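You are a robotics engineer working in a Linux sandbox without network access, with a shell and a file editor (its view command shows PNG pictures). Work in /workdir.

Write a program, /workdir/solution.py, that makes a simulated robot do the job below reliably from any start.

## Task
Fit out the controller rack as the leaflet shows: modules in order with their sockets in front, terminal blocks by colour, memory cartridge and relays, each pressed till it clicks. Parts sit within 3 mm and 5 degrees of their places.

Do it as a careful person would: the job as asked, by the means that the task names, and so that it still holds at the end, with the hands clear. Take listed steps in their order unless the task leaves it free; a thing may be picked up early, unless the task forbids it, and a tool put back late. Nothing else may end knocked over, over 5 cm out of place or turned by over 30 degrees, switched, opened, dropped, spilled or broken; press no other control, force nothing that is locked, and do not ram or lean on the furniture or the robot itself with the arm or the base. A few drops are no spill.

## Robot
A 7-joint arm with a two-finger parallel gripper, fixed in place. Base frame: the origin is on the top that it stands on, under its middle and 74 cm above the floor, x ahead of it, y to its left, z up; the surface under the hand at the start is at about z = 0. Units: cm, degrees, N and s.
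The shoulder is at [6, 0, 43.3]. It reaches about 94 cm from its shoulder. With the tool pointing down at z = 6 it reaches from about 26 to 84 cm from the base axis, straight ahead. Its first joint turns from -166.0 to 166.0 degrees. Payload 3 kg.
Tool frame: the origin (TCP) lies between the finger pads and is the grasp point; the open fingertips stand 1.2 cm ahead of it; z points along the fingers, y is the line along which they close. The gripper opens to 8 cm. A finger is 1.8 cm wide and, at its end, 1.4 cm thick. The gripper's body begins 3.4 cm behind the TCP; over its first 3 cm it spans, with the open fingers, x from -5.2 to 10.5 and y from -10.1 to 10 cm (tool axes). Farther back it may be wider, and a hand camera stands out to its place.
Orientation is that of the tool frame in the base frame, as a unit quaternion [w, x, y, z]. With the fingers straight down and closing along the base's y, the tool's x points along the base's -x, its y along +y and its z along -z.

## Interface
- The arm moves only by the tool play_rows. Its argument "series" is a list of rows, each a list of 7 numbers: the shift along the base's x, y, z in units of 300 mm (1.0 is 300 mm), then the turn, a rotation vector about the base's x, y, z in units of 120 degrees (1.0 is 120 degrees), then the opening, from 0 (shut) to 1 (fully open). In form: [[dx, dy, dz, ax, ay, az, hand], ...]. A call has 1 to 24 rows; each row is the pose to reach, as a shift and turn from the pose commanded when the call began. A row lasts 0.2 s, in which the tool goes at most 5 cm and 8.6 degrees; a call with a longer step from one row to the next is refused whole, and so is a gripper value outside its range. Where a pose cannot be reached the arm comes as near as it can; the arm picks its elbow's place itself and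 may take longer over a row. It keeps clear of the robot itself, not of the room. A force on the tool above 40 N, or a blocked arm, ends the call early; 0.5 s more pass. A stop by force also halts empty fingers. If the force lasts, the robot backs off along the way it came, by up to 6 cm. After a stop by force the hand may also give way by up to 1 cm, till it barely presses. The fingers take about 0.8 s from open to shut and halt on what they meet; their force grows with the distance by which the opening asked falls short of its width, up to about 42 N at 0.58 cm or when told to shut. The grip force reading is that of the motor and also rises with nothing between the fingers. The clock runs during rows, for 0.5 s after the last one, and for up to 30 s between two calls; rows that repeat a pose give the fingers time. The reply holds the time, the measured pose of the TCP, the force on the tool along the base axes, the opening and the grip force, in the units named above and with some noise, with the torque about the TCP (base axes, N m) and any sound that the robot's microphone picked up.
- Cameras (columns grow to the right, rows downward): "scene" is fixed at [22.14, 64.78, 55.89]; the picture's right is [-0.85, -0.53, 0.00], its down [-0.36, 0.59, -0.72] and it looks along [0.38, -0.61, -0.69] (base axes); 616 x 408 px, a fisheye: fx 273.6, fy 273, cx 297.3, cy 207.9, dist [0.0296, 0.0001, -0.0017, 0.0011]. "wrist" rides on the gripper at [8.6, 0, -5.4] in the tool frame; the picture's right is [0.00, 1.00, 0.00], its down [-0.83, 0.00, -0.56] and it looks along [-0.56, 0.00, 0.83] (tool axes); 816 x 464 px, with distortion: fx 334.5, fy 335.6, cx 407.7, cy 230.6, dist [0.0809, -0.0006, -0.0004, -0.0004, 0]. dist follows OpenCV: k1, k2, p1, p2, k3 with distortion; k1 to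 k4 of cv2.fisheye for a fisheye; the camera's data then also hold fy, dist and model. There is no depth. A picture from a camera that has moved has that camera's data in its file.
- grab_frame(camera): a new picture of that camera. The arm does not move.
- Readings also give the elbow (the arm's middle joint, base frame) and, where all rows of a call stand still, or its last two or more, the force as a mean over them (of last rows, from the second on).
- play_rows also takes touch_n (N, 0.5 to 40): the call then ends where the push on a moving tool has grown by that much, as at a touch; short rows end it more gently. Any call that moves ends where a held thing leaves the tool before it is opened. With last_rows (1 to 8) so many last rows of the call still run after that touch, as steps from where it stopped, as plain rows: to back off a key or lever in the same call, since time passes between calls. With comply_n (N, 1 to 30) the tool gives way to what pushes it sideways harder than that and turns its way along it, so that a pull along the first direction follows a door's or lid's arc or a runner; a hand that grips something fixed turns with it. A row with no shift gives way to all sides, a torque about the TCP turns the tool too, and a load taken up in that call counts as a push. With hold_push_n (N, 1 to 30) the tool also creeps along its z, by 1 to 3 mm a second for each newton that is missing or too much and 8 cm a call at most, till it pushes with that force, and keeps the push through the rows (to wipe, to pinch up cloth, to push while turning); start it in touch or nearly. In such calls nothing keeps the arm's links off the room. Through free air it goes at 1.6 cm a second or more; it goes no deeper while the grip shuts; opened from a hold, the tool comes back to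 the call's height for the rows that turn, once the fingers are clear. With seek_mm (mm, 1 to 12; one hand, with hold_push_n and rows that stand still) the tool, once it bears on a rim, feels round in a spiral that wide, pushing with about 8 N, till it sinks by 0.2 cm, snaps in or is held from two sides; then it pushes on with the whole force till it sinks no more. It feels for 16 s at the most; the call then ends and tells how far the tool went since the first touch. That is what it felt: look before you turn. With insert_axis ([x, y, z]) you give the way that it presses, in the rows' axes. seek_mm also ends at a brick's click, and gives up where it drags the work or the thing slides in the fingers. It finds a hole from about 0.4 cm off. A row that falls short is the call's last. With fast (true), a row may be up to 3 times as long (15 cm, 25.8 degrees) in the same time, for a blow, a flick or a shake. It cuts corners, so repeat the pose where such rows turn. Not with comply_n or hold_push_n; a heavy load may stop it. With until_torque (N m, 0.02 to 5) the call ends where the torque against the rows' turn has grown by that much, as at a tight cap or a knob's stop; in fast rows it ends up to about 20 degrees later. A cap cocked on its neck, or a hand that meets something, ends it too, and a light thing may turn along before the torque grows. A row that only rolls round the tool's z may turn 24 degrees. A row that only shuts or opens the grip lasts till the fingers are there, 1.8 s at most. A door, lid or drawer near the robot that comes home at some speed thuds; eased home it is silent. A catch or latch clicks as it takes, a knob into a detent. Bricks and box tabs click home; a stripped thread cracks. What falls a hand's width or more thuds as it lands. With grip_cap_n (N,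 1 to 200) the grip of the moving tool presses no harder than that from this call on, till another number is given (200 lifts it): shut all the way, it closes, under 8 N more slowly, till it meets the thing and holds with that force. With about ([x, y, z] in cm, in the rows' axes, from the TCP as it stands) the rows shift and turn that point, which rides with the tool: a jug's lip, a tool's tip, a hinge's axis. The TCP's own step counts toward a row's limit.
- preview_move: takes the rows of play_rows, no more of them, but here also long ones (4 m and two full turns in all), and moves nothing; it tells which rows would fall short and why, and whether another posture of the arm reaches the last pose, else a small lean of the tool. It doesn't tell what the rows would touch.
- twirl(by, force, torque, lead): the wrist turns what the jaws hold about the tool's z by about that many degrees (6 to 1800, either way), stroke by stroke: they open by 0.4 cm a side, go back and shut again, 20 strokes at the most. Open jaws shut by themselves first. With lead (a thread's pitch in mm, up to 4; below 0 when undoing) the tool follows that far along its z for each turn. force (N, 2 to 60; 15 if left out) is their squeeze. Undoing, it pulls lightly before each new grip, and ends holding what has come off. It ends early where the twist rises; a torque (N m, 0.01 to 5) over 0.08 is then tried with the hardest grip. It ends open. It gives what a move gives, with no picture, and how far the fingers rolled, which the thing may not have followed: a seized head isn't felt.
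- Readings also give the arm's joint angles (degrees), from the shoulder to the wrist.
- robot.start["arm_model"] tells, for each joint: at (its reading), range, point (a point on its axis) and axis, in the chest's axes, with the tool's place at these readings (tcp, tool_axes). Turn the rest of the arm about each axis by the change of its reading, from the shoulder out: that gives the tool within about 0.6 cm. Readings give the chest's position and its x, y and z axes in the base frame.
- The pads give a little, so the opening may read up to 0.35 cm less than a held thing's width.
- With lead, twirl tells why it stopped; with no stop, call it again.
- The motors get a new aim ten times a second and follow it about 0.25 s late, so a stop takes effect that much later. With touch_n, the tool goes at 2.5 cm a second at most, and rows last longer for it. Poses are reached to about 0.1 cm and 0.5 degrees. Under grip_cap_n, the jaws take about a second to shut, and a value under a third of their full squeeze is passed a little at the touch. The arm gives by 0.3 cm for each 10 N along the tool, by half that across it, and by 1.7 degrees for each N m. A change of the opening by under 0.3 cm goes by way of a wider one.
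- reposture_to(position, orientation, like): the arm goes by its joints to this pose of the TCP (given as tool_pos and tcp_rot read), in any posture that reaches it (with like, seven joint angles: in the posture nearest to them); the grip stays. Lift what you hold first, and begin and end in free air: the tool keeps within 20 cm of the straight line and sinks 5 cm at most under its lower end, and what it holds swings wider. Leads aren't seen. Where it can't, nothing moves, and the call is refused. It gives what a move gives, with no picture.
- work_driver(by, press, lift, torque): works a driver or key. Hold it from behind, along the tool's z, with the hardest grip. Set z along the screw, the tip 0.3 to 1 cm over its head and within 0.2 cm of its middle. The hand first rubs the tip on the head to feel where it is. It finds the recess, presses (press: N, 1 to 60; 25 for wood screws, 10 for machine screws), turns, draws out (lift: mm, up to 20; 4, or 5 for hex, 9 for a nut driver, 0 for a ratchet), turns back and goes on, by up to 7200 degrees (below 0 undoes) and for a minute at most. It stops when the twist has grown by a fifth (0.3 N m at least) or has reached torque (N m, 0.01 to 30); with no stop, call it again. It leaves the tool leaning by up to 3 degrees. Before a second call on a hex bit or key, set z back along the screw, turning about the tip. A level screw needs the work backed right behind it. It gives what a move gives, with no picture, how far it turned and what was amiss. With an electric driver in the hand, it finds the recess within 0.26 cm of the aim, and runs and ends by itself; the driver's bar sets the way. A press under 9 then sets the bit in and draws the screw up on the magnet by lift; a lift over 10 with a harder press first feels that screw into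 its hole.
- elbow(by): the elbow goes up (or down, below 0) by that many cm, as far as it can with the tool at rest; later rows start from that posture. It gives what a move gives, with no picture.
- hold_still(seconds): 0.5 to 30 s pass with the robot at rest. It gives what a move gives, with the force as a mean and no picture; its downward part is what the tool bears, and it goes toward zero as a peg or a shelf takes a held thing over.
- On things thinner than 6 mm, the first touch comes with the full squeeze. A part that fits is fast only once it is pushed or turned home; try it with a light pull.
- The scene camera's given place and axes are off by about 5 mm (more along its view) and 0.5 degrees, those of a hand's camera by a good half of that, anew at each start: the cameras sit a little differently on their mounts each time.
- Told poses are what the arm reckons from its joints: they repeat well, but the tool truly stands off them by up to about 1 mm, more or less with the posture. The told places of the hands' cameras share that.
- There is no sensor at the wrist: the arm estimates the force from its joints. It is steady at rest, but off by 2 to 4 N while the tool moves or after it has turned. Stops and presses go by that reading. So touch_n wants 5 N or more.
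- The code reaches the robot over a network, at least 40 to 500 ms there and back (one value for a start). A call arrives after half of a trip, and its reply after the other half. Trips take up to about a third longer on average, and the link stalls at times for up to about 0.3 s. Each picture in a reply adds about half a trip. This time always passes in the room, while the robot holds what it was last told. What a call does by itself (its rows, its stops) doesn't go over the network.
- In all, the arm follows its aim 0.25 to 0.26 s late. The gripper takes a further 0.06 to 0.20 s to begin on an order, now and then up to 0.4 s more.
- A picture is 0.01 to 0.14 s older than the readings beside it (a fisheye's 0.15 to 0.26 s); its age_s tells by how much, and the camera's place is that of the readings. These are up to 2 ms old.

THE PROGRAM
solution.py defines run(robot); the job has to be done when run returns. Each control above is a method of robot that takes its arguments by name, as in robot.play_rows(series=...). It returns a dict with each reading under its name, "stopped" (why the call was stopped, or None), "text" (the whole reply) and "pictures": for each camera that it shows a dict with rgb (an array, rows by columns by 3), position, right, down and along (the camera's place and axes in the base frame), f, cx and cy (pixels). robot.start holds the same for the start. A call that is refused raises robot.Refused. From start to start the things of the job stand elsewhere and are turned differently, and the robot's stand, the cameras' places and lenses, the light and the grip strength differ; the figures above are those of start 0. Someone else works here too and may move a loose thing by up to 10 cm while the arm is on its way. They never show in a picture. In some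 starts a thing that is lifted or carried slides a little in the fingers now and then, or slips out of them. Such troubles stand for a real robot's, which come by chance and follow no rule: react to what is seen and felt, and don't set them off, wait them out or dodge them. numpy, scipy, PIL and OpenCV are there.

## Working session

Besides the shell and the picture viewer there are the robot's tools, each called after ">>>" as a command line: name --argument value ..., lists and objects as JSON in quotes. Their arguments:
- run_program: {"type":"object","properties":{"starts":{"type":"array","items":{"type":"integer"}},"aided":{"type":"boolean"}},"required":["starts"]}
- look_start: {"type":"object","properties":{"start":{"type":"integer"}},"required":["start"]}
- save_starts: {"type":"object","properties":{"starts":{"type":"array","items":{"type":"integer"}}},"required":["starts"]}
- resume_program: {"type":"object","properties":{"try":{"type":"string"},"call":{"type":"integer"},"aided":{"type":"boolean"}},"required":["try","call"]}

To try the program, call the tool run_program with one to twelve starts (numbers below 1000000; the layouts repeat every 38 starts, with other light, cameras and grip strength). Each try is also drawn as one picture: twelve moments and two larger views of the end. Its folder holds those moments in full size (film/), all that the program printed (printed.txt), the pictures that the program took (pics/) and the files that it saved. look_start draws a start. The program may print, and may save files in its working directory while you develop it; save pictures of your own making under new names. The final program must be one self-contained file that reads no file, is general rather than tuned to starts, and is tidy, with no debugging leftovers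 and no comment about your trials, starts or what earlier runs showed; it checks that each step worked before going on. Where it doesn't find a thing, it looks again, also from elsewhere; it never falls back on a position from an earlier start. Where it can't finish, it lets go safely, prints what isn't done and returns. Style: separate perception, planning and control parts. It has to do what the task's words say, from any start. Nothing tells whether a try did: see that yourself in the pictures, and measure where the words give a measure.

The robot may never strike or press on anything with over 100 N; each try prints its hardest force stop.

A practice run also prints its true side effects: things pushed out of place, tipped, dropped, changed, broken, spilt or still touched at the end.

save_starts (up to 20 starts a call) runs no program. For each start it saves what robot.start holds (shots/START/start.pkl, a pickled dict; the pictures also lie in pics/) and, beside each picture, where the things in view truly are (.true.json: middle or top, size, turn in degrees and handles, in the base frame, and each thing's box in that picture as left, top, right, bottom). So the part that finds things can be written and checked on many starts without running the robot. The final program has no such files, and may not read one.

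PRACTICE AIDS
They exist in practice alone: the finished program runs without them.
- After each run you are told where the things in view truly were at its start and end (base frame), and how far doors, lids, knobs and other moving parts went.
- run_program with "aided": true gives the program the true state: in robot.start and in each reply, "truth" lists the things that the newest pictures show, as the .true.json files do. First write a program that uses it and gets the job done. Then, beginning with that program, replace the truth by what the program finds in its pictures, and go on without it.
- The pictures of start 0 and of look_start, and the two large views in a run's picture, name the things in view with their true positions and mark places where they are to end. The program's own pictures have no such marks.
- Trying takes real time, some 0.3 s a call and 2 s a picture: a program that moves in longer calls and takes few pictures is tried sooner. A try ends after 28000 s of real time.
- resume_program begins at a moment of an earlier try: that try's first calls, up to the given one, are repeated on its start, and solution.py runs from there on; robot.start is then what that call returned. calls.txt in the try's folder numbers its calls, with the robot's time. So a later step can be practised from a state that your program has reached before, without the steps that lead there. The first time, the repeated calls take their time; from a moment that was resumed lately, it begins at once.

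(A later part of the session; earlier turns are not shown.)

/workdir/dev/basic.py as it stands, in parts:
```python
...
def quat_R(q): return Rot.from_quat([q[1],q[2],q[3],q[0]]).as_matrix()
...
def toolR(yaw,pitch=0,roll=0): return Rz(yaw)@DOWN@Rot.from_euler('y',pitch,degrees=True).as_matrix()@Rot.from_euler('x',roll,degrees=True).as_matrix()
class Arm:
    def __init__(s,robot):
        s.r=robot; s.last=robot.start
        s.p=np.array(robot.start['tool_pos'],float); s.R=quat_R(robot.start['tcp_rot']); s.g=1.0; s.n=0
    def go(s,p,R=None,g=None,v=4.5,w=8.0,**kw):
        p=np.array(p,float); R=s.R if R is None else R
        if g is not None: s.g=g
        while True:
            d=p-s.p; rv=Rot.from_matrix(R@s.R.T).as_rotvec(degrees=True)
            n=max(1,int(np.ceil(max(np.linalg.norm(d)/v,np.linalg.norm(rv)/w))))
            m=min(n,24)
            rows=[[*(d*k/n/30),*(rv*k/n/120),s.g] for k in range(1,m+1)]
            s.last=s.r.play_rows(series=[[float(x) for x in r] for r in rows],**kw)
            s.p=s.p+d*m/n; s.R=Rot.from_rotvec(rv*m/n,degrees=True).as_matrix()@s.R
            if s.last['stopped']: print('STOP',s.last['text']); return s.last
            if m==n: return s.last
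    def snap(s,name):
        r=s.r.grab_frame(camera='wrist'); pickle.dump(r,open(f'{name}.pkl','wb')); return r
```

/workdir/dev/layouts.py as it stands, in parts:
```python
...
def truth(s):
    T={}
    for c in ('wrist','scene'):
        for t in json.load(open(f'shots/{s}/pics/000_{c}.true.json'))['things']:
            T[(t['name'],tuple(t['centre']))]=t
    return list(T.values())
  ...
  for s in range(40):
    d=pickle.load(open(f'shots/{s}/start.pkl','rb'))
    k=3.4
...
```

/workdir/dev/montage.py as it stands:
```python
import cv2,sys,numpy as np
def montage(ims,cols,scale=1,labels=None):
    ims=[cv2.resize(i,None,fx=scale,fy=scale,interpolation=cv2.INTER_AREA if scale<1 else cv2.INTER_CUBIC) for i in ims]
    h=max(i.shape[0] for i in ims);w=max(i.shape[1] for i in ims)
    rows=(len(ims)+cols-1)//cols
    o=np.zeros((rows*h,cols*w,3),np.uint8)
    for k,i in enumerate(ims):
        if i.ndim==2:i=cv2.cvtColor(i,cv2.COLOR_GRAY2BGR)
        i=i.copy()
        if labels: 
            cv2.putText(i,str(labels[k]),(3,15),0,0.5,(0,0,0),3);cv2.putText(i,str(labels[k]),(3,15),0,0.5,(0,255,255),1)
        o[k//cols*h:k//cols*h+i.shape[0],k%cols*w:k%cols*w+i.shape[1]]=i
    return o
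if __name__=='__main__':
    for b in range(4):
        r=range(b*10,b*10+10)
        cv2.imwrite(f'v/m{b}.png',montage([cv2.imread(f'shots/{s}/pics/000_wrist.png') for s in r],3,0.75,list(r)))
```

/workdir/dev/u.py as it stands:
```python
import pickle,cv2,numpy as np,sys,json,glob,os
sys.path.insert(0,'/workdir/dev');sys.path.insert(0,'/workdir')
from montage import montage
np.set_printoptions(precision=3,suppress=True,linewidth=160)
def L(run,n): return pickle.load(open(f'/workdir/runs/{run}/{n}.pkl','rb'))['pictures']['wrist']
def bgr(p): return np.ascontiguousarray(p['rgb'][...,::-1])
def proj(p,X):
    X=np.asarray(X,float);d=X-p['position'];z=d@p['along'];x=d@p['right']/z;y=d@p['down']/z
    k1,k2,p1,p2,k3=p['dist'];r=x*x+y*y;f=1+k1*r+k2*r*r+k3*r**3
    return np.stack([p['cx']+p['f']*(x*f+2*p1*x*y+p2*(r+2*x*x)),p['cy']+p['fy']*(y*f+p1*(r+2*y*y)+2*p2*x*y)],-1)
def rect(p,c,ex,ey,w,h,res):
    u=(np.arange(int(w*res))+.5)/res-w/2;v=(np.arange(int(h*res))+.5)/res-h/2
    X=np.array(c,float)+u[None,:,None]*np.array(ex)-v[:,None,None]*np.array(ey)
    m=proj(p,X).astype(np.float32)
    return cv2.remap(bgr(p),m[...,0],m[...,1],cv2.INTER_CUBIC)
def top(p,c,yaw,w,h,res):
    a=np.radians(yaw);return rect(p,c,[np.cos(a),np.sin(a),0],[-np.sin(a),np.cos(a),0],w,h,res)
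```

View /workdir/v/a.png

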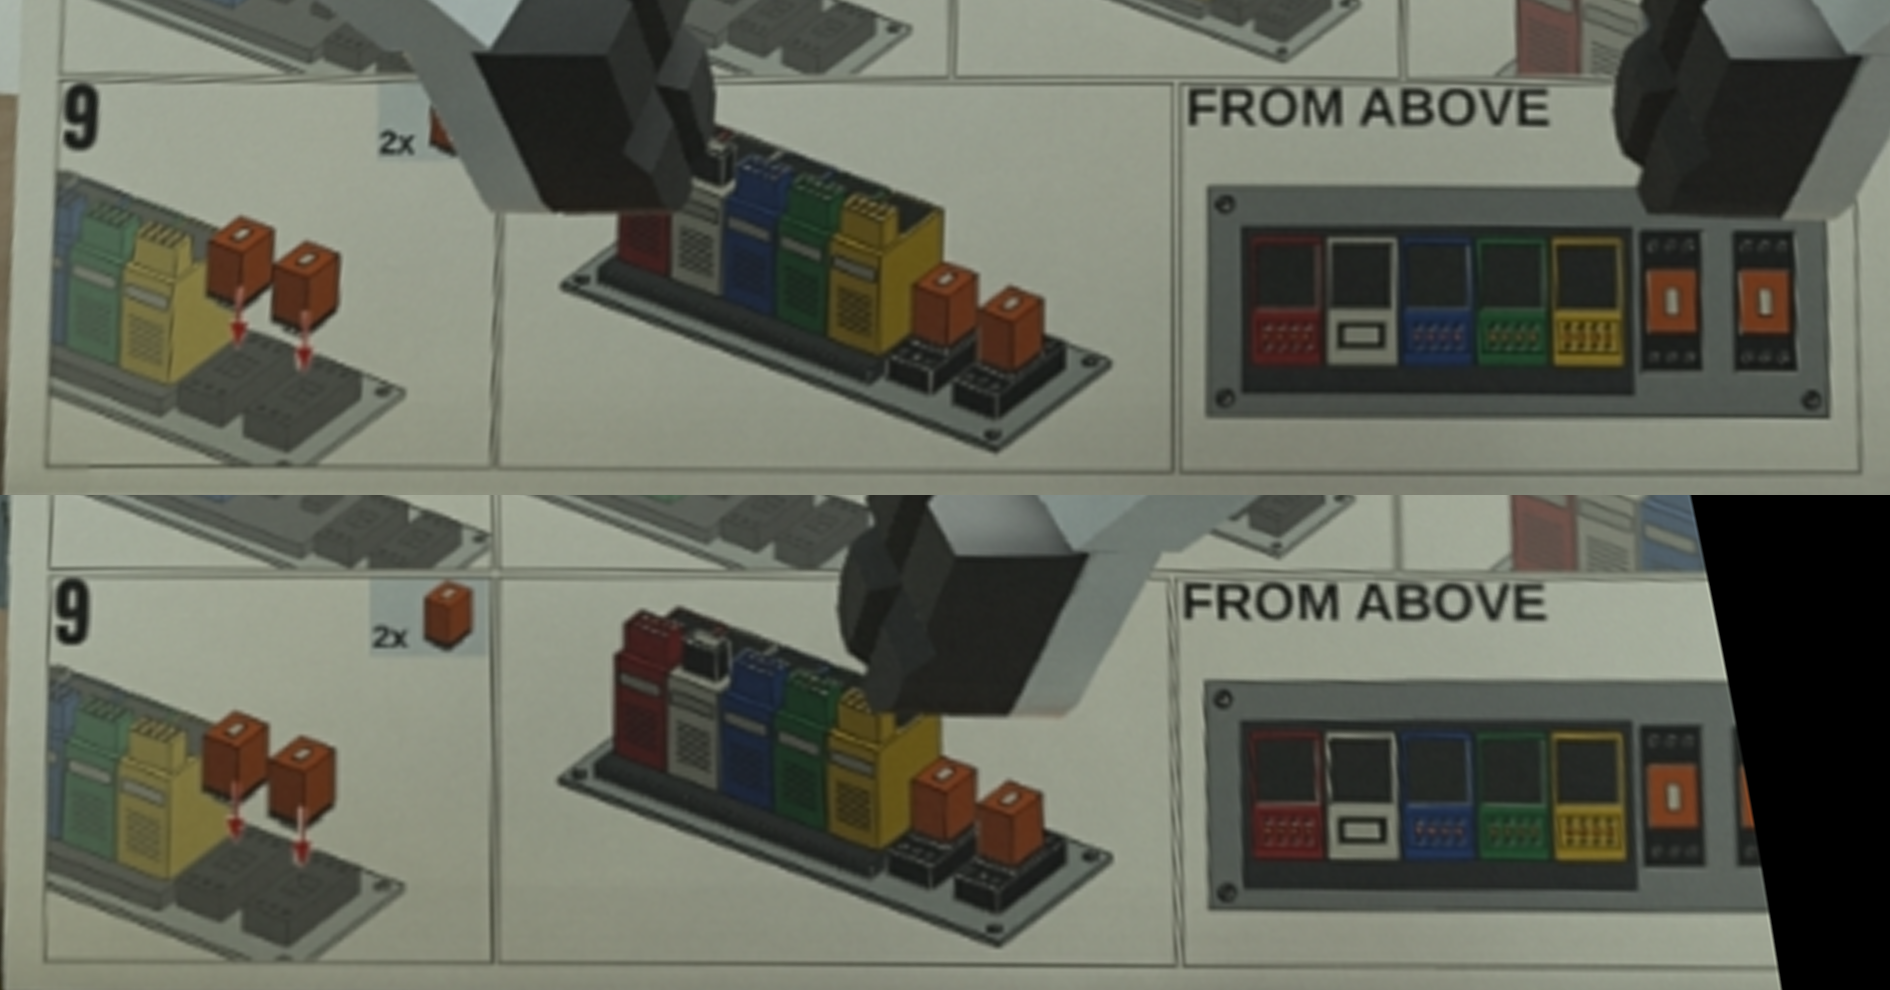

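View /workdir/v/b.png

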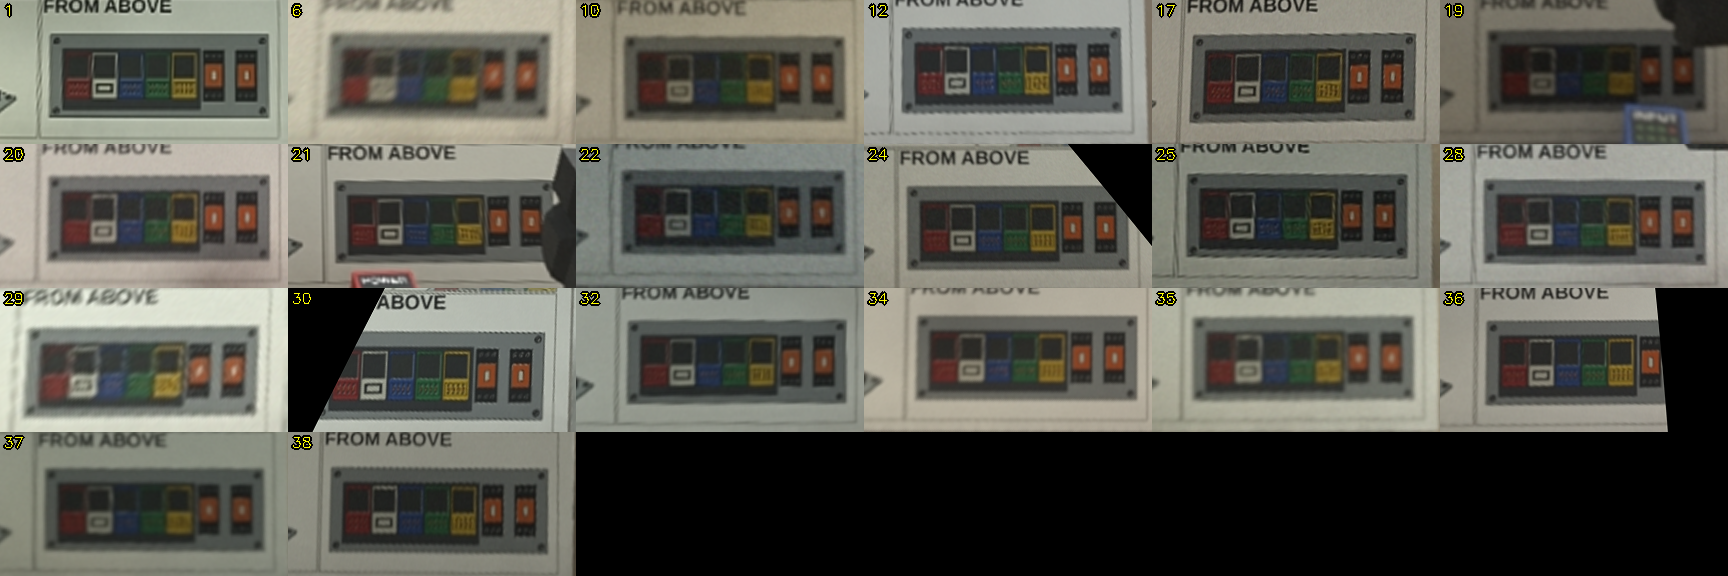

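```bash
cd /workdir; python3 - <<'E'
import sys;sys.path.insert(0,'dev')
from u import *
from basic import *
from layouts import truth
for s in range(40):
    d=pickle.load(open(f'shots/{s}/start.pkl','rb'));p=d['pictures']['wrist'];R=quat_R(d['tcp_rot'])
    T=truth(s); r=sorted([(round(np.hypot(t['centre'][0]-6,t['centre'][1]),1),t['name'][:4]) for t in T])
    print(s,p['rgb'].shape[:2],p['f'],p['cx'],p['cy'],p['model'],p['dist'][:2],R.T@(p['position']-d['tool_pos']),R.T@p['along'],d['arm_model']['point'][0][0],d['pictures']['scene']['position'].round(0),'%s %s %s %s'%(r[0]+r[-1]), set((t['tilt'],t['foot_top_z'][0]) for t in T))
R='004_start0'
p=L(R,'b2')
print(p['position'],repr(p['right']),list(p['along']),list(p['position']))
cv2.imwrite('v/a.png',np.vstack([top(L(R,'b2'),[24,50,1.3],-90,32,13,55),top(L(R,'b1'),[24,50,1.3],-90,32,13,55)]))
E
```

```text
0 (464, 816) 334.5 407.7 230.6 radial [ 0.081 -0.001] [ 8.719  0.05  -5.377] [-0.561  0.001  0.828] 6.0 [22. 65. 56.] 35.2 powe 83.9 proc {(0, 0.0)}
1 (464, 816) 334.5 407.7 230.6 radial [ 0.081 -0.001] [ 8.54 -0.03 -5.41] [-0.563 -0.002  0.826] 6.0 [ 40. -65.  56.] 22.7 powe 78.0 proc {(0, 0.0)}
2 (464, 816) 334.5 407.7 230.6 radial [ 0.081 -0.001] [ 8.711 -0.033 -5.413] [-0.563 -0.001  0.826] 6.0 [22. 65. 56.] 25.9 inpu 77.2 proc {(0, 0.0)}
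3 (464, 816) 334.5 407.7 230.6 radial [ 0.081 -0.001] [ 8.56 -0.07 -5.4 ] [-0.563 -0.     0.827] 6.0 [22. 50. 56.] 34.5 powe 79.6 blue {(0, 0.0)}
4 (464, 816) 334.5 407.7 230.6 radial [ 0.081 -0.001] [ 8.53 -0.03 -5.42] [-0.562 -0.     0.827] 6.0 [  5. -50.  56.] 17.2 yell 72.6 proc {(0, 0.0)}
5 (464, 816) 334.5 407.7 230.6 radial [ 0.081 -0.001] [ 8.54  0.   -5.41] [-0.562  0.001  0.827] 6.0 [ 40. -50.  72.] 14.6 yell 66.9 proc {(0, 0.0)}
6 (464, 816) 334.5 407.7 230.6 radial [ 0.081 -0.001] [ 8.72   0.037 -5.43 ] [-0.561 -0.001  0.828] 6.0 [40. 50. 72.] 21.4 gree 75.1 proc {(0, 0.0)}
7 (464, 816) 334.5 407.7 230.6 radial [ 0.081 -0.001] [ 8.71  -0.053 -5.39 ] [-0.564 -0.     0.826] 6.0 [40. 50. 56.] 35.2 powe 79.4 proc {(0, 0.0)}
8 (464, 816) 334.5 407.7 230.6 radial [ 0.081 -0.001] [ 8.73   0.031 -5.41 ] [-0.562 -0.003  0.827] 6.0 [40. 65. 56.] 27.0 yell 79.6 proc {(0, 0.0)}
9 (464, 816) 334.5 407.7 230.6 radial [ 0.081 -0.001] [ 8.56 -0.08 -5.39] [-0.562  0.002  0.827] 6.0 [  5. -65.  72.] 26.8 gree 78.8 proc {(0, 0.0)}
10 (464, 816) 334.5 407.7 230.6 radial [ 0.081 -0.001] [ 8.7  -0.09 -5.38] [-0.562 -0.001  0.827] 6.0 [40. 65. 56.] 25.8 yell 82.0 proc {(0, 0.0)}
11 (464, 816) 334.5 407.7 230.6 radial [ 0.081 -0.001] [ 8.75   0.002 -5.41 ] [-0.564 -0.001  0.826] 6.0 [ 5. 65. 56.] 34.7 powe 80.5 blue {(0, 0.0)}
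12 (464, 816) 334.5 407.7 230.6 radial [ 0.081 -0.001] [ 8.51  0.   -5.4 ] [-0.563 -0.001  0.826] 6.0 [40. 65. 56.] 25.4 yell 71.3 proc {(0, 0.0)}
13 (464, 816) 334.5 407.7 230.6 radial [ 0.081 -0.001] [ 8.55   0.046 -5.4  ] [-0.563 -0.     0.826] 6.0 [22. 50. 56.] 33.4 powe 84.4 proc {(0, 0.0)}
14 (464, 816) 334.5 407.7 230.6 radial [ 0.081 -0.001] [ 8.65 -0.09 -5.41] [-0.562  0.     0.827] 6.0 [ 40. -50.  72.] 23.8 yell 84.7 proc {(0, 0.0)}
15 (464, 816) 334.5 407.7 230.6 radial [ 0.081 -0.001] [ 8.719  0.07  -5.397] [-0.563  0.001  0.826] 6.0 [22. 65. 72.] 29.5 inpu 68.7 blue {(0, 0.0)}
16 (464, 816) 334.5 407.7 230.6 radial [ 0.081 -0.001] [ 8.72 -0.04 -5.4 ] [-0.563 -0.001  0.827] 6.0 [22. 65. 56.] 29.2 powe 76.9 blue {(0, 0.0)}
17 (464, 816) 334.5 407.7 230.6 radial [ 0.081 -0.001] [ 8.69   0.093 -5.42 ] [-0.562  0.002  0.827] 6.0 [22. 50. 72.] 26.7 inpu 69.6 proc {(0, 0.0)}
18 (464, 816) 334.5 407.7 230.6 radial [ 0.081 -0.001] [ 8.68  -0.013 -5.41 ] [-0.563  0.001  0.827] 6.0 [40. 50. 56.] 19.5 powe 72.2 proc {(0, 0.0)}
19 (464, 816) 334.5 407.7 230.6 radial [ 0.081 -0.001] [ 8.57 -0.06 -5.38] [-0.563 -0.002  0.826] 6.0 [ 40. -50.  72.] 22.5 yell 82.8 proc {(0, 0.0)}
20 (464, 816) 334.5 407.7 230.6 radial [ 0.081 -0.001] [ 8.52  -0.043 -5.39 ] [-0.562 -0.001  0.827] 6.0 [ 5. 50. 56.] 21.5 yell 76.3 proc {(0, 0.0)}
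21 (464, 816) 334.5 407.7 230.6 radial [ 0.081 -0.001] [ 8.54   0.063 -5.41 ] [-0.563  0.001  0.827] 6.0 [ 40. -50.  56.] 26.4 yell 82.1 proc {(0, 0.0)}
22 (464, 816) 334.5 407.7 230.6 radial [ 0.081 -0.001] [ 8.53  -0.083 -5.39 ] [-0.562  0.     0.827] 6.0 [40. 65. 56.] 32.2 yell 81.5 blue {(0, 0.0)}
23 (464, 816) 334.5 407.7 230.6 radial [ 0.081 -0.001] [ 8.59  0.06 -5.42] [-0.562  0.001  0.827] 6.0 [  5. -65.  56.] 16.7 gree 70.7 proc {(0, 0.0)}
24 (464, 816) 334.5 407.7 230.6 radial [ 0.081 -0.001] [ 8.56  0.04 -5.41] [-0.562 -0.     0.827] 6.0 [22. 50. 56.] 30.1 yell 76.5 proc {(0, 0.0)}
25 (464, 816) 334.5 407.7 230.6 radial [ 0.081 -0.001] [ 8.51 -0.07 -5.4 ] [-0.564  0.001  0.826] 6.0 [ 40. -50.  56.] 31.8 powe 82.4 proc {(0, 0.0)}
26 (464, 816) 334.5 407.7 230.6 radial [ 0.081 -0.001] [ 8.74   0.067 -5.39 ] [-0.562  0.     0.827] 6.0 [22. 65. 72.] 29.2 yell 83.7 proc {(0, 0.0)}
27 (464, 816) 334.5 407.7 230.6 radial [ 0.081 -0.001] [ 8.571  0.076 -5.393] [-0.563  0.001  0.826] 6.0 [22. 65. 56.] 28.5 yell 81.2 proc {(0, 0.0)}
28 (464, 816) 334.5 407.7 230.6 radial [ 0.081 -0.001] [ 8.51 -0.01 -5.4 ] [-0.561 -0.001  0.828] 6.0 [ 5. 65. 56.] 33.7 yell 83.9 proc {(0, 0.0)}
29 (464, 816) 334.5 407.7 230.6 radial [ 0.081 -0.001] [ 8.71 -0.04 -5.41] [-0.563  0.002  0.827] 6.0 [40. 50. 56.] 20.8 yell 78.4 proc {(0, 0.0)}
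30 (464, 816) 334.5 407.7 230.6 radial [ 0.081 -0.001] [ 8.679 -0.12  -5.387] [-0.562  0.001  0.827] 6.0 [40. 50. 72.] 36.7 yell 83.2 proc {(0, 0.0)}
31 (464, 816) 334.5 407.7 230.6 radial [ 0.081 -0.001] [ 8.589  0.083 -5.397] [-0.563  0.001  0.827] 6.0 [ 22. -65.  72.] 20.1 yell 73.8 proc {(0, 0.0)}
32 (464, 816) 334.5 407.7 230.6 radial [ 0.081 -0.001] [ 8.53  0.01 -5.39] [-0.561 -0.001  0.828] 6.0 [ 5. 65. 56.] 31.0 gree 83.2 proc {(0, 0.0)}
33 (464, 816) 334.5 407.7 230.6 radial [ 0.081 -0.001] [ 8.69   0.031 -5.41 ] [-0.561 -0.002  0.828] 6.0 [ 40. -50.  72.] 34.9 inpu 81.4 proc {(0, 0.0)}
34 (464, 816) 334.5 407.7 230.6 radial [ 0.081 -0.001] [ 8.58  -0.101 -5.38 ] [-0.563 -0.     0.826] 6.0 [  5. -50.  72.] 21.2 yell 71.6 proc {(0, 0.0)}
35 (464, 816) 334.5 407.7 230.6 radial [ 0.081 -0.001] [ 8.67   0.049 -5.4  ] [-0.561  0.     0.827] 6.0 [40. 50. 56.] 27.1 yell 79.6 proc {(0, 0.0)}
36 (464, 816) 334.5 407.7 230.6 radial [ 0.081 -0.001] [ 8.73  -0.017 -5.38 ] [-0.563  0.001  0.826] 6.0 [40. 65. 56.] 32.4 powe 84.1 proc {(0, 0.0)}
37 (464, 816) 334.5 407.7 230.6 radial [ 0.081 -0.001] [ 8.49  0.   -5.41] [-0.563 -0.001  0.827] 6.0 [40. 65. 56.] 28.9 yell 82.7 proc {(0, 0.0)}
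38 (464, 816) 334.5 407.7 230.6 radial [ 0.081 -0.001] [ 8.68  0.04 -5.41] [-0.563 -0.001  0.827] 6.0 [22. 65. 56.] 35.2 powe 83.9 proc {(0, 0.0)}
39 (464, 816) 334.5 407.7 230.6 radial [ 0.081 -0.001] [ 8.69   0.031 -5.42 ] [-0.562  0.002  0.827] 6.0 [ 5. 65. 56.] 22.7 powe 78.0 proc {(0, 0.0)}
[21.17 50.1  23.  ] array([-0.002,  1.   , -0.001]) [np.float64(0.0702), np.float64(-0.0006), np.float64(-0.9976)] [np.float64(21.17), np.float64(50.1), np.float64(23.0)]
```

View /workdir/v/a.png

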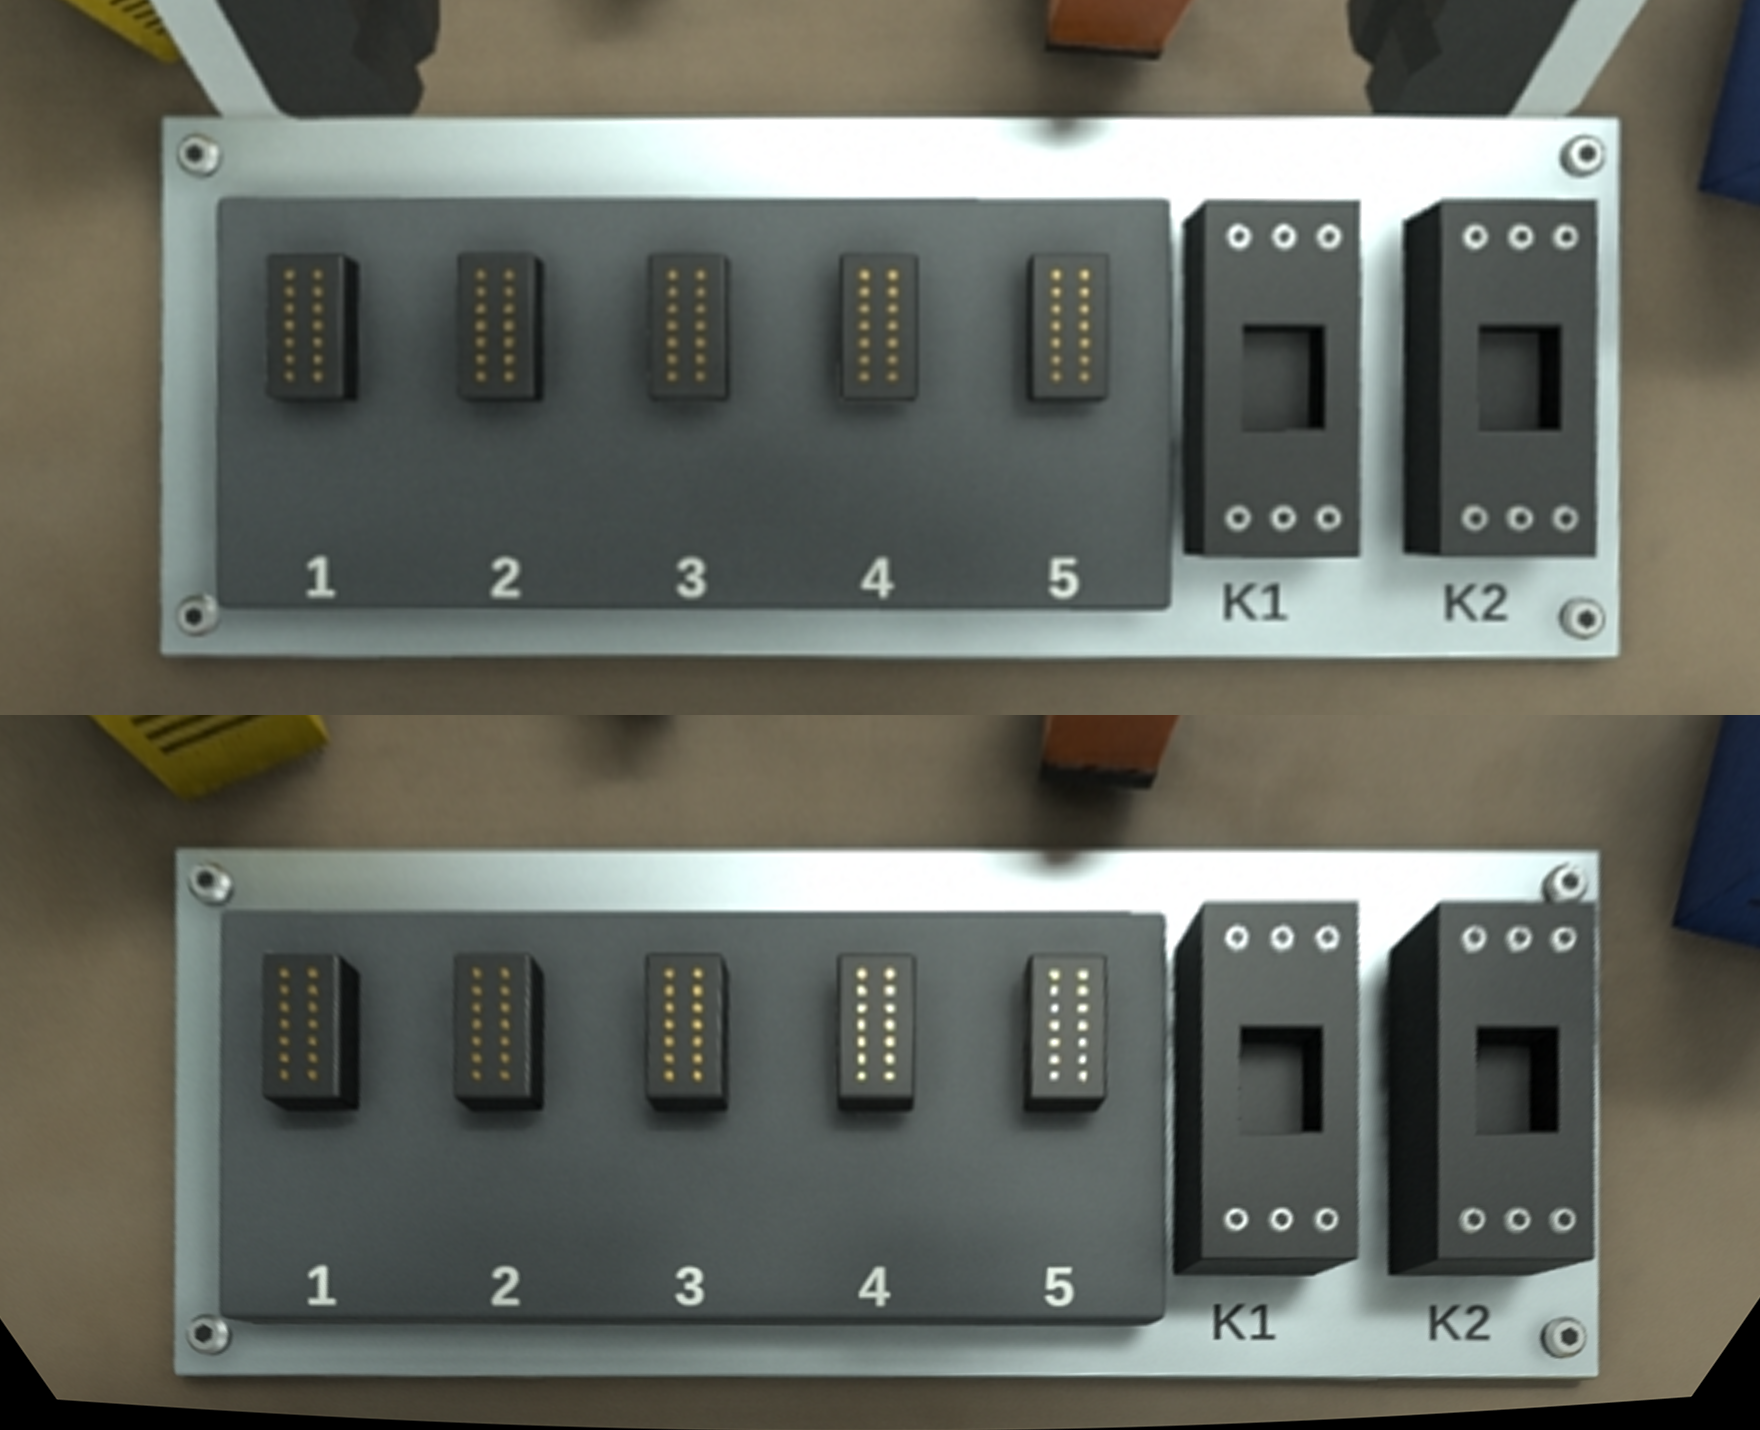

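```bash
cd /workdir; sed -i "s/r=s.r.grab_frame(camera='wrist'); pickle/r=s.r.grab_frame(camera=cam); r['state']={k:v for k,v in s.last.items() if k!='pictures'}; pickle/; s/def snap(s,name)/def snap(s,name,cam='wrist')/" dev/basic.py
cat >> dev/basic.py <<'E'
    def look(s,name,t,dist,yaw,pitch,v=-8):
        R=toolR(yaw,pitch); a=np.radians(34.2+v)
        cam=np.array(t,float)-dist*(R@np.array([-np.sin(a),0,np.cos(a)]))
        p=cam-R@np.array([8.6,0,-5.4]); r=s.go(p,R); print(name,p.round(2),r['tool_pos'],r['joint angles']); s.snap(name)
    def grip(s,w,**kw):
        s.g=w/8; s.last=s.r.play_rows(series=[[0,0,0,0,0,0,s.g]],**kw); return s.last
E
cat dev/basic.py > solution.py; cat >> solution.py <<'E'
def run(robot):
    a=Arm(robot)
    C=[23.5,50,1]
    for i,(y,p,d) in enumerate([(0,15,24),(-35,15,26),(0,-10,24),(50,10,27),(100,10,27),(150,10,26),(180,15,25),(180,0,25)]):
        a.look(f'r{i}',C,d,y,p)
    a.go([15,45,18],toolR(90,0))
    a.look('p0',[6,8,5],32,200,-5)
    a.go([15,45,18],toolR(90,0))
    a.go([12,45,14],toolR(14,0))
    a.look('g0',[9.7,40.3,1.3],12,14,-25,0)
    a.look('g1',[9.7,40.3,1.3],14,14,20,-10)
    a.look('g2',[9.7,40.3,1.3],14,104,0,-10)
    a.look('g3',[9.7,40.3,1.3],12,104,-25,0)
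    a.go([15,45,12],toolR(14,0))
    a.go([28,54,12],toolR(14,-20))
    a.look('m0',[33.1,54.8,1.4],14,14,-20,-10)
    a.look('k0',[31.6,45.9,2],14,-5,-22,-10)
    a.go([30,50,12],toolR(50,0))
    a.look('k1',[31.6,45.9,2],15,85,-22,-10)
    a.go([30,50,12],toolR(104,0))
    a.look('m1',[33.1,54.8,1.4],15,104,-18,-12)
    a.go([28,50,14],toolR(104,0))
    a.go([5,55,14],toolR(90,0))
    for w in (8,6,4,2,0):
        a.grip(w); a.snap(f'f{w}')
    a.grip(8)
    a.go([25,40,30],toolR(58,0))
    a.go([33,47,34],toolR(58,0))
    for y in (-58+90,-58+180):
        a.go([33,47,34],toolR(y,0)); a.snap(f'h{y}','scene')
    a.go([25,45,45],toolR(90,-55)); a.snap('up')
E
```

```text
(no output)
```

>>> run_program --starts '[0]' --aided true

```text
start 0: the program ran to its end; ended at 97 s after 62 calls; force stops 1, the hardest at 40 N; side effects: none; picture: runs/005_start0/film.png
truly, at the start (base frame, cm): power supply module middle [33.7, 21.7, 3.1], turned -116.0 degrees; processor module middle [41.8, 75.9, 3.1], turned -126.0 degrees; input module middle [30.3, 32.1, 3.1], turned -104.0 degrees; output module middle [28.8, 71.0, 3.1], turned -108.0 degrees; safety module middle [33.6, 63.7, 3.1], turned -68.0 degrees; red terminal block middle [14.9, 63.6, 1.3], turned -77.0 degrees; blue terminal block middle [10.3, 70.3, 1.3], turned -64.0 degrees; green terminal block middle [9.7, 40.3, 1.3], turned -76.0 degrees; yellow terminal block middle [15.5, 34.2, 1.3], turned -70.0 degrees; memory cartridge middle [33.1, 54.8, 1.4], turned 14.0 degrees; relay middle [31.6, 45.9, 2.1], turned -95.0 degrees; relay middle [36.4, 43.8, 2.1], turned -101.0 degrees
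truly, at the end (base frame, cm): processor module middle [41.8, 75.9, 3.1], turned -126.0 degrees; output module middle [28.7, 70.9, 3.1], turned -107.0 degrees; safety module middle [33.7, 63.9, 2.9], turned -34.0 degrees; red terminal block middle [12.3, 64.3, 0.8], turned -81.0 degrees; blue terminal block middle [10.3, 70.3, 1.3], turned -64.0 degrees; memory cartridge middle [33.1, 54.8, 1.4], turned 14.0 degrees; relay middle [31.6, 45.9, 2.1], turned -95.0 degrees; relay middle [36.4, 43.8, 2.1], turned -101.0 degrees
r0 [25.75 50.   17.1 ] [25.71, 50.01, 17.0] [62.6, 26.7, 3.3, 123.7, 20.4, 38.1, 48.4]
r1 [25.02 48.93 19.06] [25.02, 48.95, 19.08] [65.7, 20.3, 1.9, 132.6, 32.0, 27.5, 74.1]
r2 [18.73 50.   16.54] [18.76, 50.03, 16.5] [92.7, 23.7, -15.3, 134.7, -10.9, 20.5, 89.0]
r3 [23.5  50.   20.12] [23.45, 49.98, 20.16] [65.5, 22.2, 4.4, 124.5, 2.6, 42.7, 17.7]
r4 [23.5  50.   20.12] [23.51, 50.02, 20.12] [62.1, 22.5, 9.5, 124.3, -12.1, 43.1, -19.4]
r5 [23.26 50.14 19.16] [23.2, 50.13, 19.14] [57.9, 22.4, 14.1, 128.3, -27.4, 35.1, -55.7]
r6 [21.45 50.   18.08] [21.46, 50.02, 18.05] [61.3, 22.2, 11.8, 132.0, -43.1, 28.3, -69.6]
r7 [25.94 50.   18.03] [25.89, 50.04, 17.99] [43.3, 25.8, 23.3, 128.5, -20.5, 29.3, -97.6]
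p0 [13.08 10.58 27.74] [13.94, 25.77, 23.43] [23.2, -42.9, 67.6, 173.8, 63.9, 47.9, -121.8]
STOP time_s: 38.5
tool_pos: [10.47, 55.89, 2.69]
tcp_rot: [0.156, 0.29, 0.941, 0.079]
contact_force: [0.5, 2.1, 2.5]
wrist_torque: [-0.3, 0.12, -0.3]
opening: 7.99
grasp_force: 0.1
joint angles: [-42.5, -66.3, 139.5, 113.4, 53.5, 21.7, 98.2]
elbow: [-13.59, 25.21, 50.32]
joints allow a turn about the tool's z of: [20.0, -360.0]
chest position: [-0.02, 0.0, 43.28]
chest axes: [[1.0, 0.0001, 0.0], [-0.0001, 1.0, 0.0], [0.0, 0.0, 1.0]]
stops so far: 1, the hardest at 40 N
stopped in row 4: the force on the tool passed its limit at 40 N (the readings are from after the stop); the commanded pose is now the measured one
g0 [ 9.48 40.24  6.18] [10.47, 55.89, 2.69] [-42.5, -66.3, 139.5, 113.4, 53.5, 21.7, 98.2]
g1 [14.75 41.56  7.25] [15.7, 57.21, 3.71] [-71.9, -61.8, 143.7, 97.6, 65.9, 63.2, 68.5]
g2 [ 9.01 43.08  8.67] [9.99, 58.72, 5.15] [-57.3, -57.6, 144.9, 105.7, 48.0, 38.3, 2.3]
g3 [ 9.76 40.08  6.18] [10.73, 55.81, 2.73] [-61.6, -55.3, 154.0, 112.7, 108.3, 19.7, -54.7]
m0 [33.26 54.84  9.3 ] [34.24, 70.44, 5.78] [-75.0, -87.6, 122.9, 65.2, 60.7, 49.9, 86.4]
k0 [31.49 45.91  9.9 ] [32.5, 61.55, 6.37] [-61.7, -80.9, 122.7, 90.8, 64.0, 45.7, 96.7]
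k1 [31.53 45.07 10.6 ] [33.08, 60.63, 8.29] [-76.0, -60.8, 141.7, 100.1, 78.6, 30.0, -20.8]
m1 [33.06 54.96 10.38] [34.14, 70.51, 6.64] [-85.9, -74.7, 141.3, 70.0, 64.2, 44.9, -19.3]
```

```bash
cd /workdir; python3 - <<'E'
s=open('dev/basic.py').read()
s=s.replace("""            if s.last['stopped']: print('STOP',s.last['text']); return s.last
""","""            if s.last['stopped'] or 'commanded' in s.last['text'] or np.linalg.norm(s.p-s.last['tool_pos'])>1.5:
                print('STOP',s.p,s.brief()); s.p=np.array(s.last['tool_pos']); s.R=quat_R(s.last['tcp_rot']); return s.last
""")
s+='''    def brief(s):
        return ' | '.join(l for l in s.last['text'].splitlines() if not l.startswith(('chest','elbow','joints allow')))
'''
open('dev/basic.py','w').write(s)
E
cat dev/basic.py > solution.py; cat >> solution.py <<'E'
def run(robot):
    a=Arm(robot)
    a.go([12,45,14],toolR(14,0))
    a.look('g0',[9.7,40.3,1.3],12,14,-25,0)
    a.look('g1',[9.7,40.3,1.3],14,14,20,-10)
    a.look('g2',[9.7,40.3,1.3],14,104,0,-10)
    a.look('g3',[9.7,40.3,1.3],12,104,-30,0)
    a.go([15,45,12],toolR(14,0))
    a.go([28,54,12],toolR(14,-20))
    a.look('m0',[33.1,54.8,1.4],13,14,-30,-8)
    a.look('k0',[31.6,45.9,2],14,-5,-28,-8)
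    a.go([30,50,12],toolR(50,0))
    a.look('k1',[31.6,45.9,2],15,85,-30,-10)
    a.go([30,50,12],toolR(104,0))
    a.look('m1',[33.1,54.8,1.4],15,104,-30,-12)
    a.go([28,50,14],toolR(104,0))
    a.go([5,55,14],toolR(90,0))
    for w in (8,6,4,2,0):
        a.grip(w); a.snap(f'f{w}'); print(a.brief())
    a.grip(8)
    a.go([25,40,30],toolR(58,0))
    a.go([33,47,34],toolR(58,0))
    for y in (-58+90,-58+180):
        a.go([33,47,34],toolR(y,0)); a.snap(f'h{y}','scene')
    a.go([25,45,45],toolR(90,-55)); a.snap('up')
    a.go([30,25,25],toolR(90,0))
    a.go([30,20,22],toolR(200,0)); a.snap('p0');print(a.brief())
    a.go([38,0,22],toolR(180,0)); a.snap('p1');print(a.brief())
    a.go([38,0,22],toolR(0,0))
    a.go([20,0,22],toolR(0,0));print(a.brief())
    a.go([30,0,22],toolR(0,0));print(a.brief())
E
```

```text
(no output)
```

>>> run_program --starts '[0]' --aided true

```text
start 0: the program ran to its end; ended at 84 s after 50 calls; force stops 0; side effects: none; picture: runs/006_start0/film.png
truly, at the start (base frame, cm): power supply module middle [33.7, 21.7, 3.1], turned -116.0 degrees; processor module middle [41.8, 75.9, 3.1], turned -126.0 degrees; input module middle [30.3, 32.1, 3.1], turned -104.0 degrees; output module middle [28.8, 71.0, 3.1], turned -108.0 degrees; safety module middle [33.6, 63.7, 3.1], turned -68.0 degrees; red terminal block middle [14.9, 63.6, 1.3], turned -77.0 degrees; blue terminal block middle [10.3, 70.3, 1.3], turned -64.0 degrees; green terminal block middle [9.7, 40.3, 1.3], turned -76.0 degrees; yellow terminal block middle [15.5, 34.2, 1.3], turned -70.0 degrees; memory cartridge middle [33.1, 54.8, 1.4], turned 14.0 degrees; relay middle [31.6, 45.9, 2.1], turned -95.0 degrees; relay middle [36.4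, 43.8, 2.1], turned -101.0 degrees
truly, at the end (base frame, cm): power supply module middle [33.7, 21.7, 3.1], turned -116.0 degrees; processor module middle [41.8, 75.9, 3.1], turned -126.0 degrees; input module middle [30.3, 32.1, 3.1], turned -104.0 degrees; output module middle [28.8, 71.0, 3.1], turned -108.0 degrees; safety module middle [33.6, 63.7, 3.1], turned -68.0 degrees; red terminal block middle [14.9, 63.6, 1.3], turned -77.0 degrees; blue terminal block middle [10.3, 70.3, 1.3], turned -64.0 degrees; green terminal block middle [9.7, 40.3, 1.3], turned -76.0 degrees; yellow terminal block middle [15.5, 34.2, 1.3], turned -70.0 degrees; memory cartridge middle [33.1, 54.8, 1.4], turned 14.0 degrees; relay middle [31.6, 45.9, 2.1], turned -95.0 degrees; relay middle [36.4, 43.8, 2.1], turned -101.0 degrees
| opening: 2.0 | grasp_force: 0.2 | joint angles: [23.4, 70.1, 69.0, 119.4, -82.0, 62.4, 47.3]
time_s: 48.9 | tool_pos: [4.97, 54.97, 13.93] | tcp_rot: [0.003, -0.706, 0.708, 0.002] | contact_force: [-0.2, 0.0, -1.9] | mean force: [-0.26, -0.08, -2.02] | wrist_torque: [-0.05, 0.11, 0.1] | opening: 0.0 | grasp_force: 33.1 | joint angles: [23.4, 70.1, 68.9, 119.4, -82.0, 62.4, 47.4]
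time_s: 72.3 | tool_pos: [30.0, 20.0, 22.0] | tcp_rot: [0.001, 0.984, 0.175, -0.002] | contact_force: [0.5, 1.0, -3.8] | wrist_torque: [-0.18, 0.27, 0.41] | opening: 7.96 | grasp_force: 0.0 | joint angles: [-81.1, 27.5, 106.1, 167.7, -54.5, 33.0, -123.6]
time_s: 75.1 | tool_pos: [37.98, -0.08, 21.97] | tcp_rot: [-0.001, 1.0, -0.001, -0.003] | contact_force: [-0.3, 0.6, -3.8] | wrist_torque: [-0.2, 0.19, 0.22] | opening: 7.96 | grasp_force: 0.1 | joint angles: [-118.2, 27.2, 103.8, 166.4, -54.1, 33.2, -143.3]
STOP [20.  0. 22.] time_s: 82.4 | tool_pos: [34.19, -0.04, 21.95] | tcp_rot: [0.004, -0.003, 1.0, -0.003] | contact_force: [-0.4, 1.4, -1.0] | wrist_torque: [-0.27, 0.04, -0.02] | opening: 7.96 | grasp_force: 0.0 | joint angles: [-135.7, 26.4, 118.9, 173.8, -52.7, 29.6, 34.3] | out of reach, approached as far as the arm can: row 1 (row 1: the arm would meet the robot's body; short by 0.7 cm and 0.0 degrees)
time_s: 82.4 | tool_pos: [34.19, -0.04, 21.95] | tcp_rot: [0.004, -0.003, 1.0, -0.003] | contact_force: [-0.4, 1.4, -1.0] | wrist_torque: [-0.27, 0.04, -0.02] | opening: 7.96 | grasp_force: 0.0 | joint angles: [-135.7, 26.4, 118.9, 173.8, -52.7, 29.6, 34.3] | out of reach, approached as far as the arm can: row 1 (row 1: the arm would meet the robot's body; short by 0.7 cm and 0.0 degrees)
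STOP [30.  0. 22.] time_s: 83.6 | tool_pos: [34.23, -0.04, 21.98] | tcp_rot: [0.003, -0.003, 1.0, -0.003] | contact_force: [0.1, 1.7, -1.1] | wrist_torque: [-0.37, -0.01, 0.0] | opening: 7.96 | grasp_force: 0.1 | joint angles: [-135.5, 26.4, 118.8, 173.7, -52.4, 29.7, 34.0] | out of reach, approached as far as the arm can: row 1 (row 1: the arm would meet the robot's body; short by 4.2 cm and 1.0 degrees)
time_s: 83.6 | tool_pos: [34.23, -0.04, 21.98] | tcp_rot: [0.003, -0.003, 1.0, -0.003] | contact_force: [0.1, 1.7, -1.1] | wrist_torque: [-0.37, -0.01, 0.0] | opening: 7.96 | grasp_force: 0.1 | joint angles: [-135.5, 26.4, 118.8, 173.7, -52.4, 29.7, 34.0] | out of reach, approached as far as the arm can: row 1 (row 1: the arm would meet the robot's body; short by 4.2 cm and 1.0 degrees)
```

```bash
cd /workdir; head -12 runs/006_start0/printed.txt | cut -c1-330; python3 - <<'E'
import sys;sys.path.insert(0,'dev')
from u import *
from basic import *
R='006_start0'
ims=[]
for n,c in [('g0',[9.7,40.3,1.3]),('g1',[9.7,40.3,1.3]),('g2',[9.7,40.3,1.3]),('g3',[9.7,40.3,1.3]),('m0',[33.1,54.8,1.4]),('m1',[33.1,54.8,1.4]),('k0',[31.6,45.9,2]),('k1',[31.6,45.9,2])]:
    p=L(R,n);u=proj(p,c).astype(int);ims.append(bgr(p)[u[1]-75:u[1]+75,u[0]-75:u[0]+75][::-1,::-1])
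    st=pickle.load(open(f'runs/{R}/{n}.pkl','rb'))['state'];Rt=quat_R(st['tcp_rot']);print(n,Rt.T@(p['position']-st['tool_pos']),Rt.T@p['along'],p['age_s'])
cv2.imwrite('v/a.png',montage(ims,4,3))
S=lambda n:bgr(pickle.load(open(f'runs/{R}/{n}.pkl','rb'))['pictures']['scene'])
cv2.imwrite('v/b.png',montage([bgr(L(R,n))[::-1,::-1] for n in ('f6','f2','f0','up','p0','p1')]+[cv2.resize(S(n),None,fx=1.13,fy=1.13) for n in ('h32','h122')],3,0.75))
E
```

```text
g0 [ 9.48 40.24  6.18] [9.46, 40.33, 6.17] [136.9, 44.8, -37.7, 149.4, -9.0, -5.9, 102.7]
g1 [14.75 41.56  7.25] [14.72, 41.63, 7.2] [40.4, 37.3, 28.1, 139.3, -3.9, 19.7, 54.9]
g2 [ 9.01 43.08  8.67] [8.98, 43.11, 8.59] [59.9, 32.2, 16.9, 141.4, -49.4, 12.0, 19.2]
g3 [ 9.86 39.66  6.15] [9.87, 39.71, 6.11] [-7.9, 76.7, 51.0, 144.1, -145.2, 35.5, 56.3]
m0 [32.46 54.64  8.26] [32.48, 54.7, 8.24] [7.4, 79.0, 64.5, 113.6, -120.0, 73.0, 116.3]
STOP [30.37826909 46.0068876   9.45894589] time_s: 23.7 | tool_pos: [31.19, 48.94, 9.09] | tcp_rot: [0.244, -0.016, 0.97, 0.004] | contact_force: [-1.5, 2.4, -0.3] | wrist_torque: [-0.49, 0.03, -0.14] | opening: 7.99 | grasp_force: 0.0 | joint angles: [-6.6, 98.7, 74.9, 124.8, -130.6, 96.4, 118.6] | out of reach, approached as f
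k0 [30.38 46.01  9.46] [31.19, 48.94, 9.09] [-6.6, 98.7, 74.9, 124.8, -130.6, 96.4, 118.6]
k1 [31.42 43.89 10.4 ] [31.4, 43.82, 10.43] [-26.5, 82.9, 61.3, 132.8, -124.3, 37.4, 35.4]
m1 [33.51 53.15 10.22] [33.47, 53.07, 10.27] [-10.6, 83.9, 61.7, 115.2, -97.8, 32.0, 1.6]
time_s: 40.6 | tool_pos: [4.95, 54.97, 13.95] | tcp_rot: [0.003, -0.706, 0.708, 0.002] | contact_force: [0.1, -0.5, -1.0] | mean force: [0.43, 0.67, -1.43] | wrist_torque: [0.01, 0.32, 0.08] | opening: 7.99 | grasp_force: 0.1 | joint angles: [23.4, 70.1, 69.0, 119.4, -82.0, 62.4, 47.3]
time_s: 42.6 | tool_pos: [4.97, 54.97, 13.95] | tcp_rot: [0.003, -0.706, 0.708, 0.002] | contact_force: [0.3, -0.1, -2.2] | mean force: [0.13, -0.18, -1.99] | wrist_torque: [-0.08, 0.28, 0.15] | opening: 5.99 | grasp_force: 0.1 | joint angles: [23.4, 70.1, 69.0, 119.4, -82.0, 62.4, 47.3]
time_s: 44.8 | tool_pos: [4.97, 54.97, 13.94] | tcp_rot: [0.003, -0.706, 0.708, 0.002] | contact_force: [-0.2, 0.1, -2.3] | mean force: [-0.02, 0.11, -2.4] | wrist_torque: [-0.08, 0.26, 0.11] | opening: 4.0 | grasp_force: 0.1 | joint angles: [23.4, 70.1, 69.0, 119.4, -82.0, 62.4, 47.3]
g0 [ 8.73   0.035 -5.416] [-0.564  0.002  0.826] 0.045
g1 [ 8.664  0.033 -5.429] [-0.56   0.     0.828] 0.032
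g2 [ 8.565  0.117 -5.412] [-0.563 -0.001  0.826] 0.02
g3 [ 8.538  0.088 -5.387] [-0.56   0.001  0.828] 0.031
m0 [ 8.735  0.053 -5.447] [-0.562  0.001  0.827] 0.045
m1 [ 8.589  0.055 -5.386] [-0.562  0.     0.827] 0.046
k0 [ 8.712  0.028 -5.451] [-0.562  0.001  0.827] 0.037
k1 [ 8.56   0.095 -5.383] [-0.561 -0.001  0.828] 0.042
```

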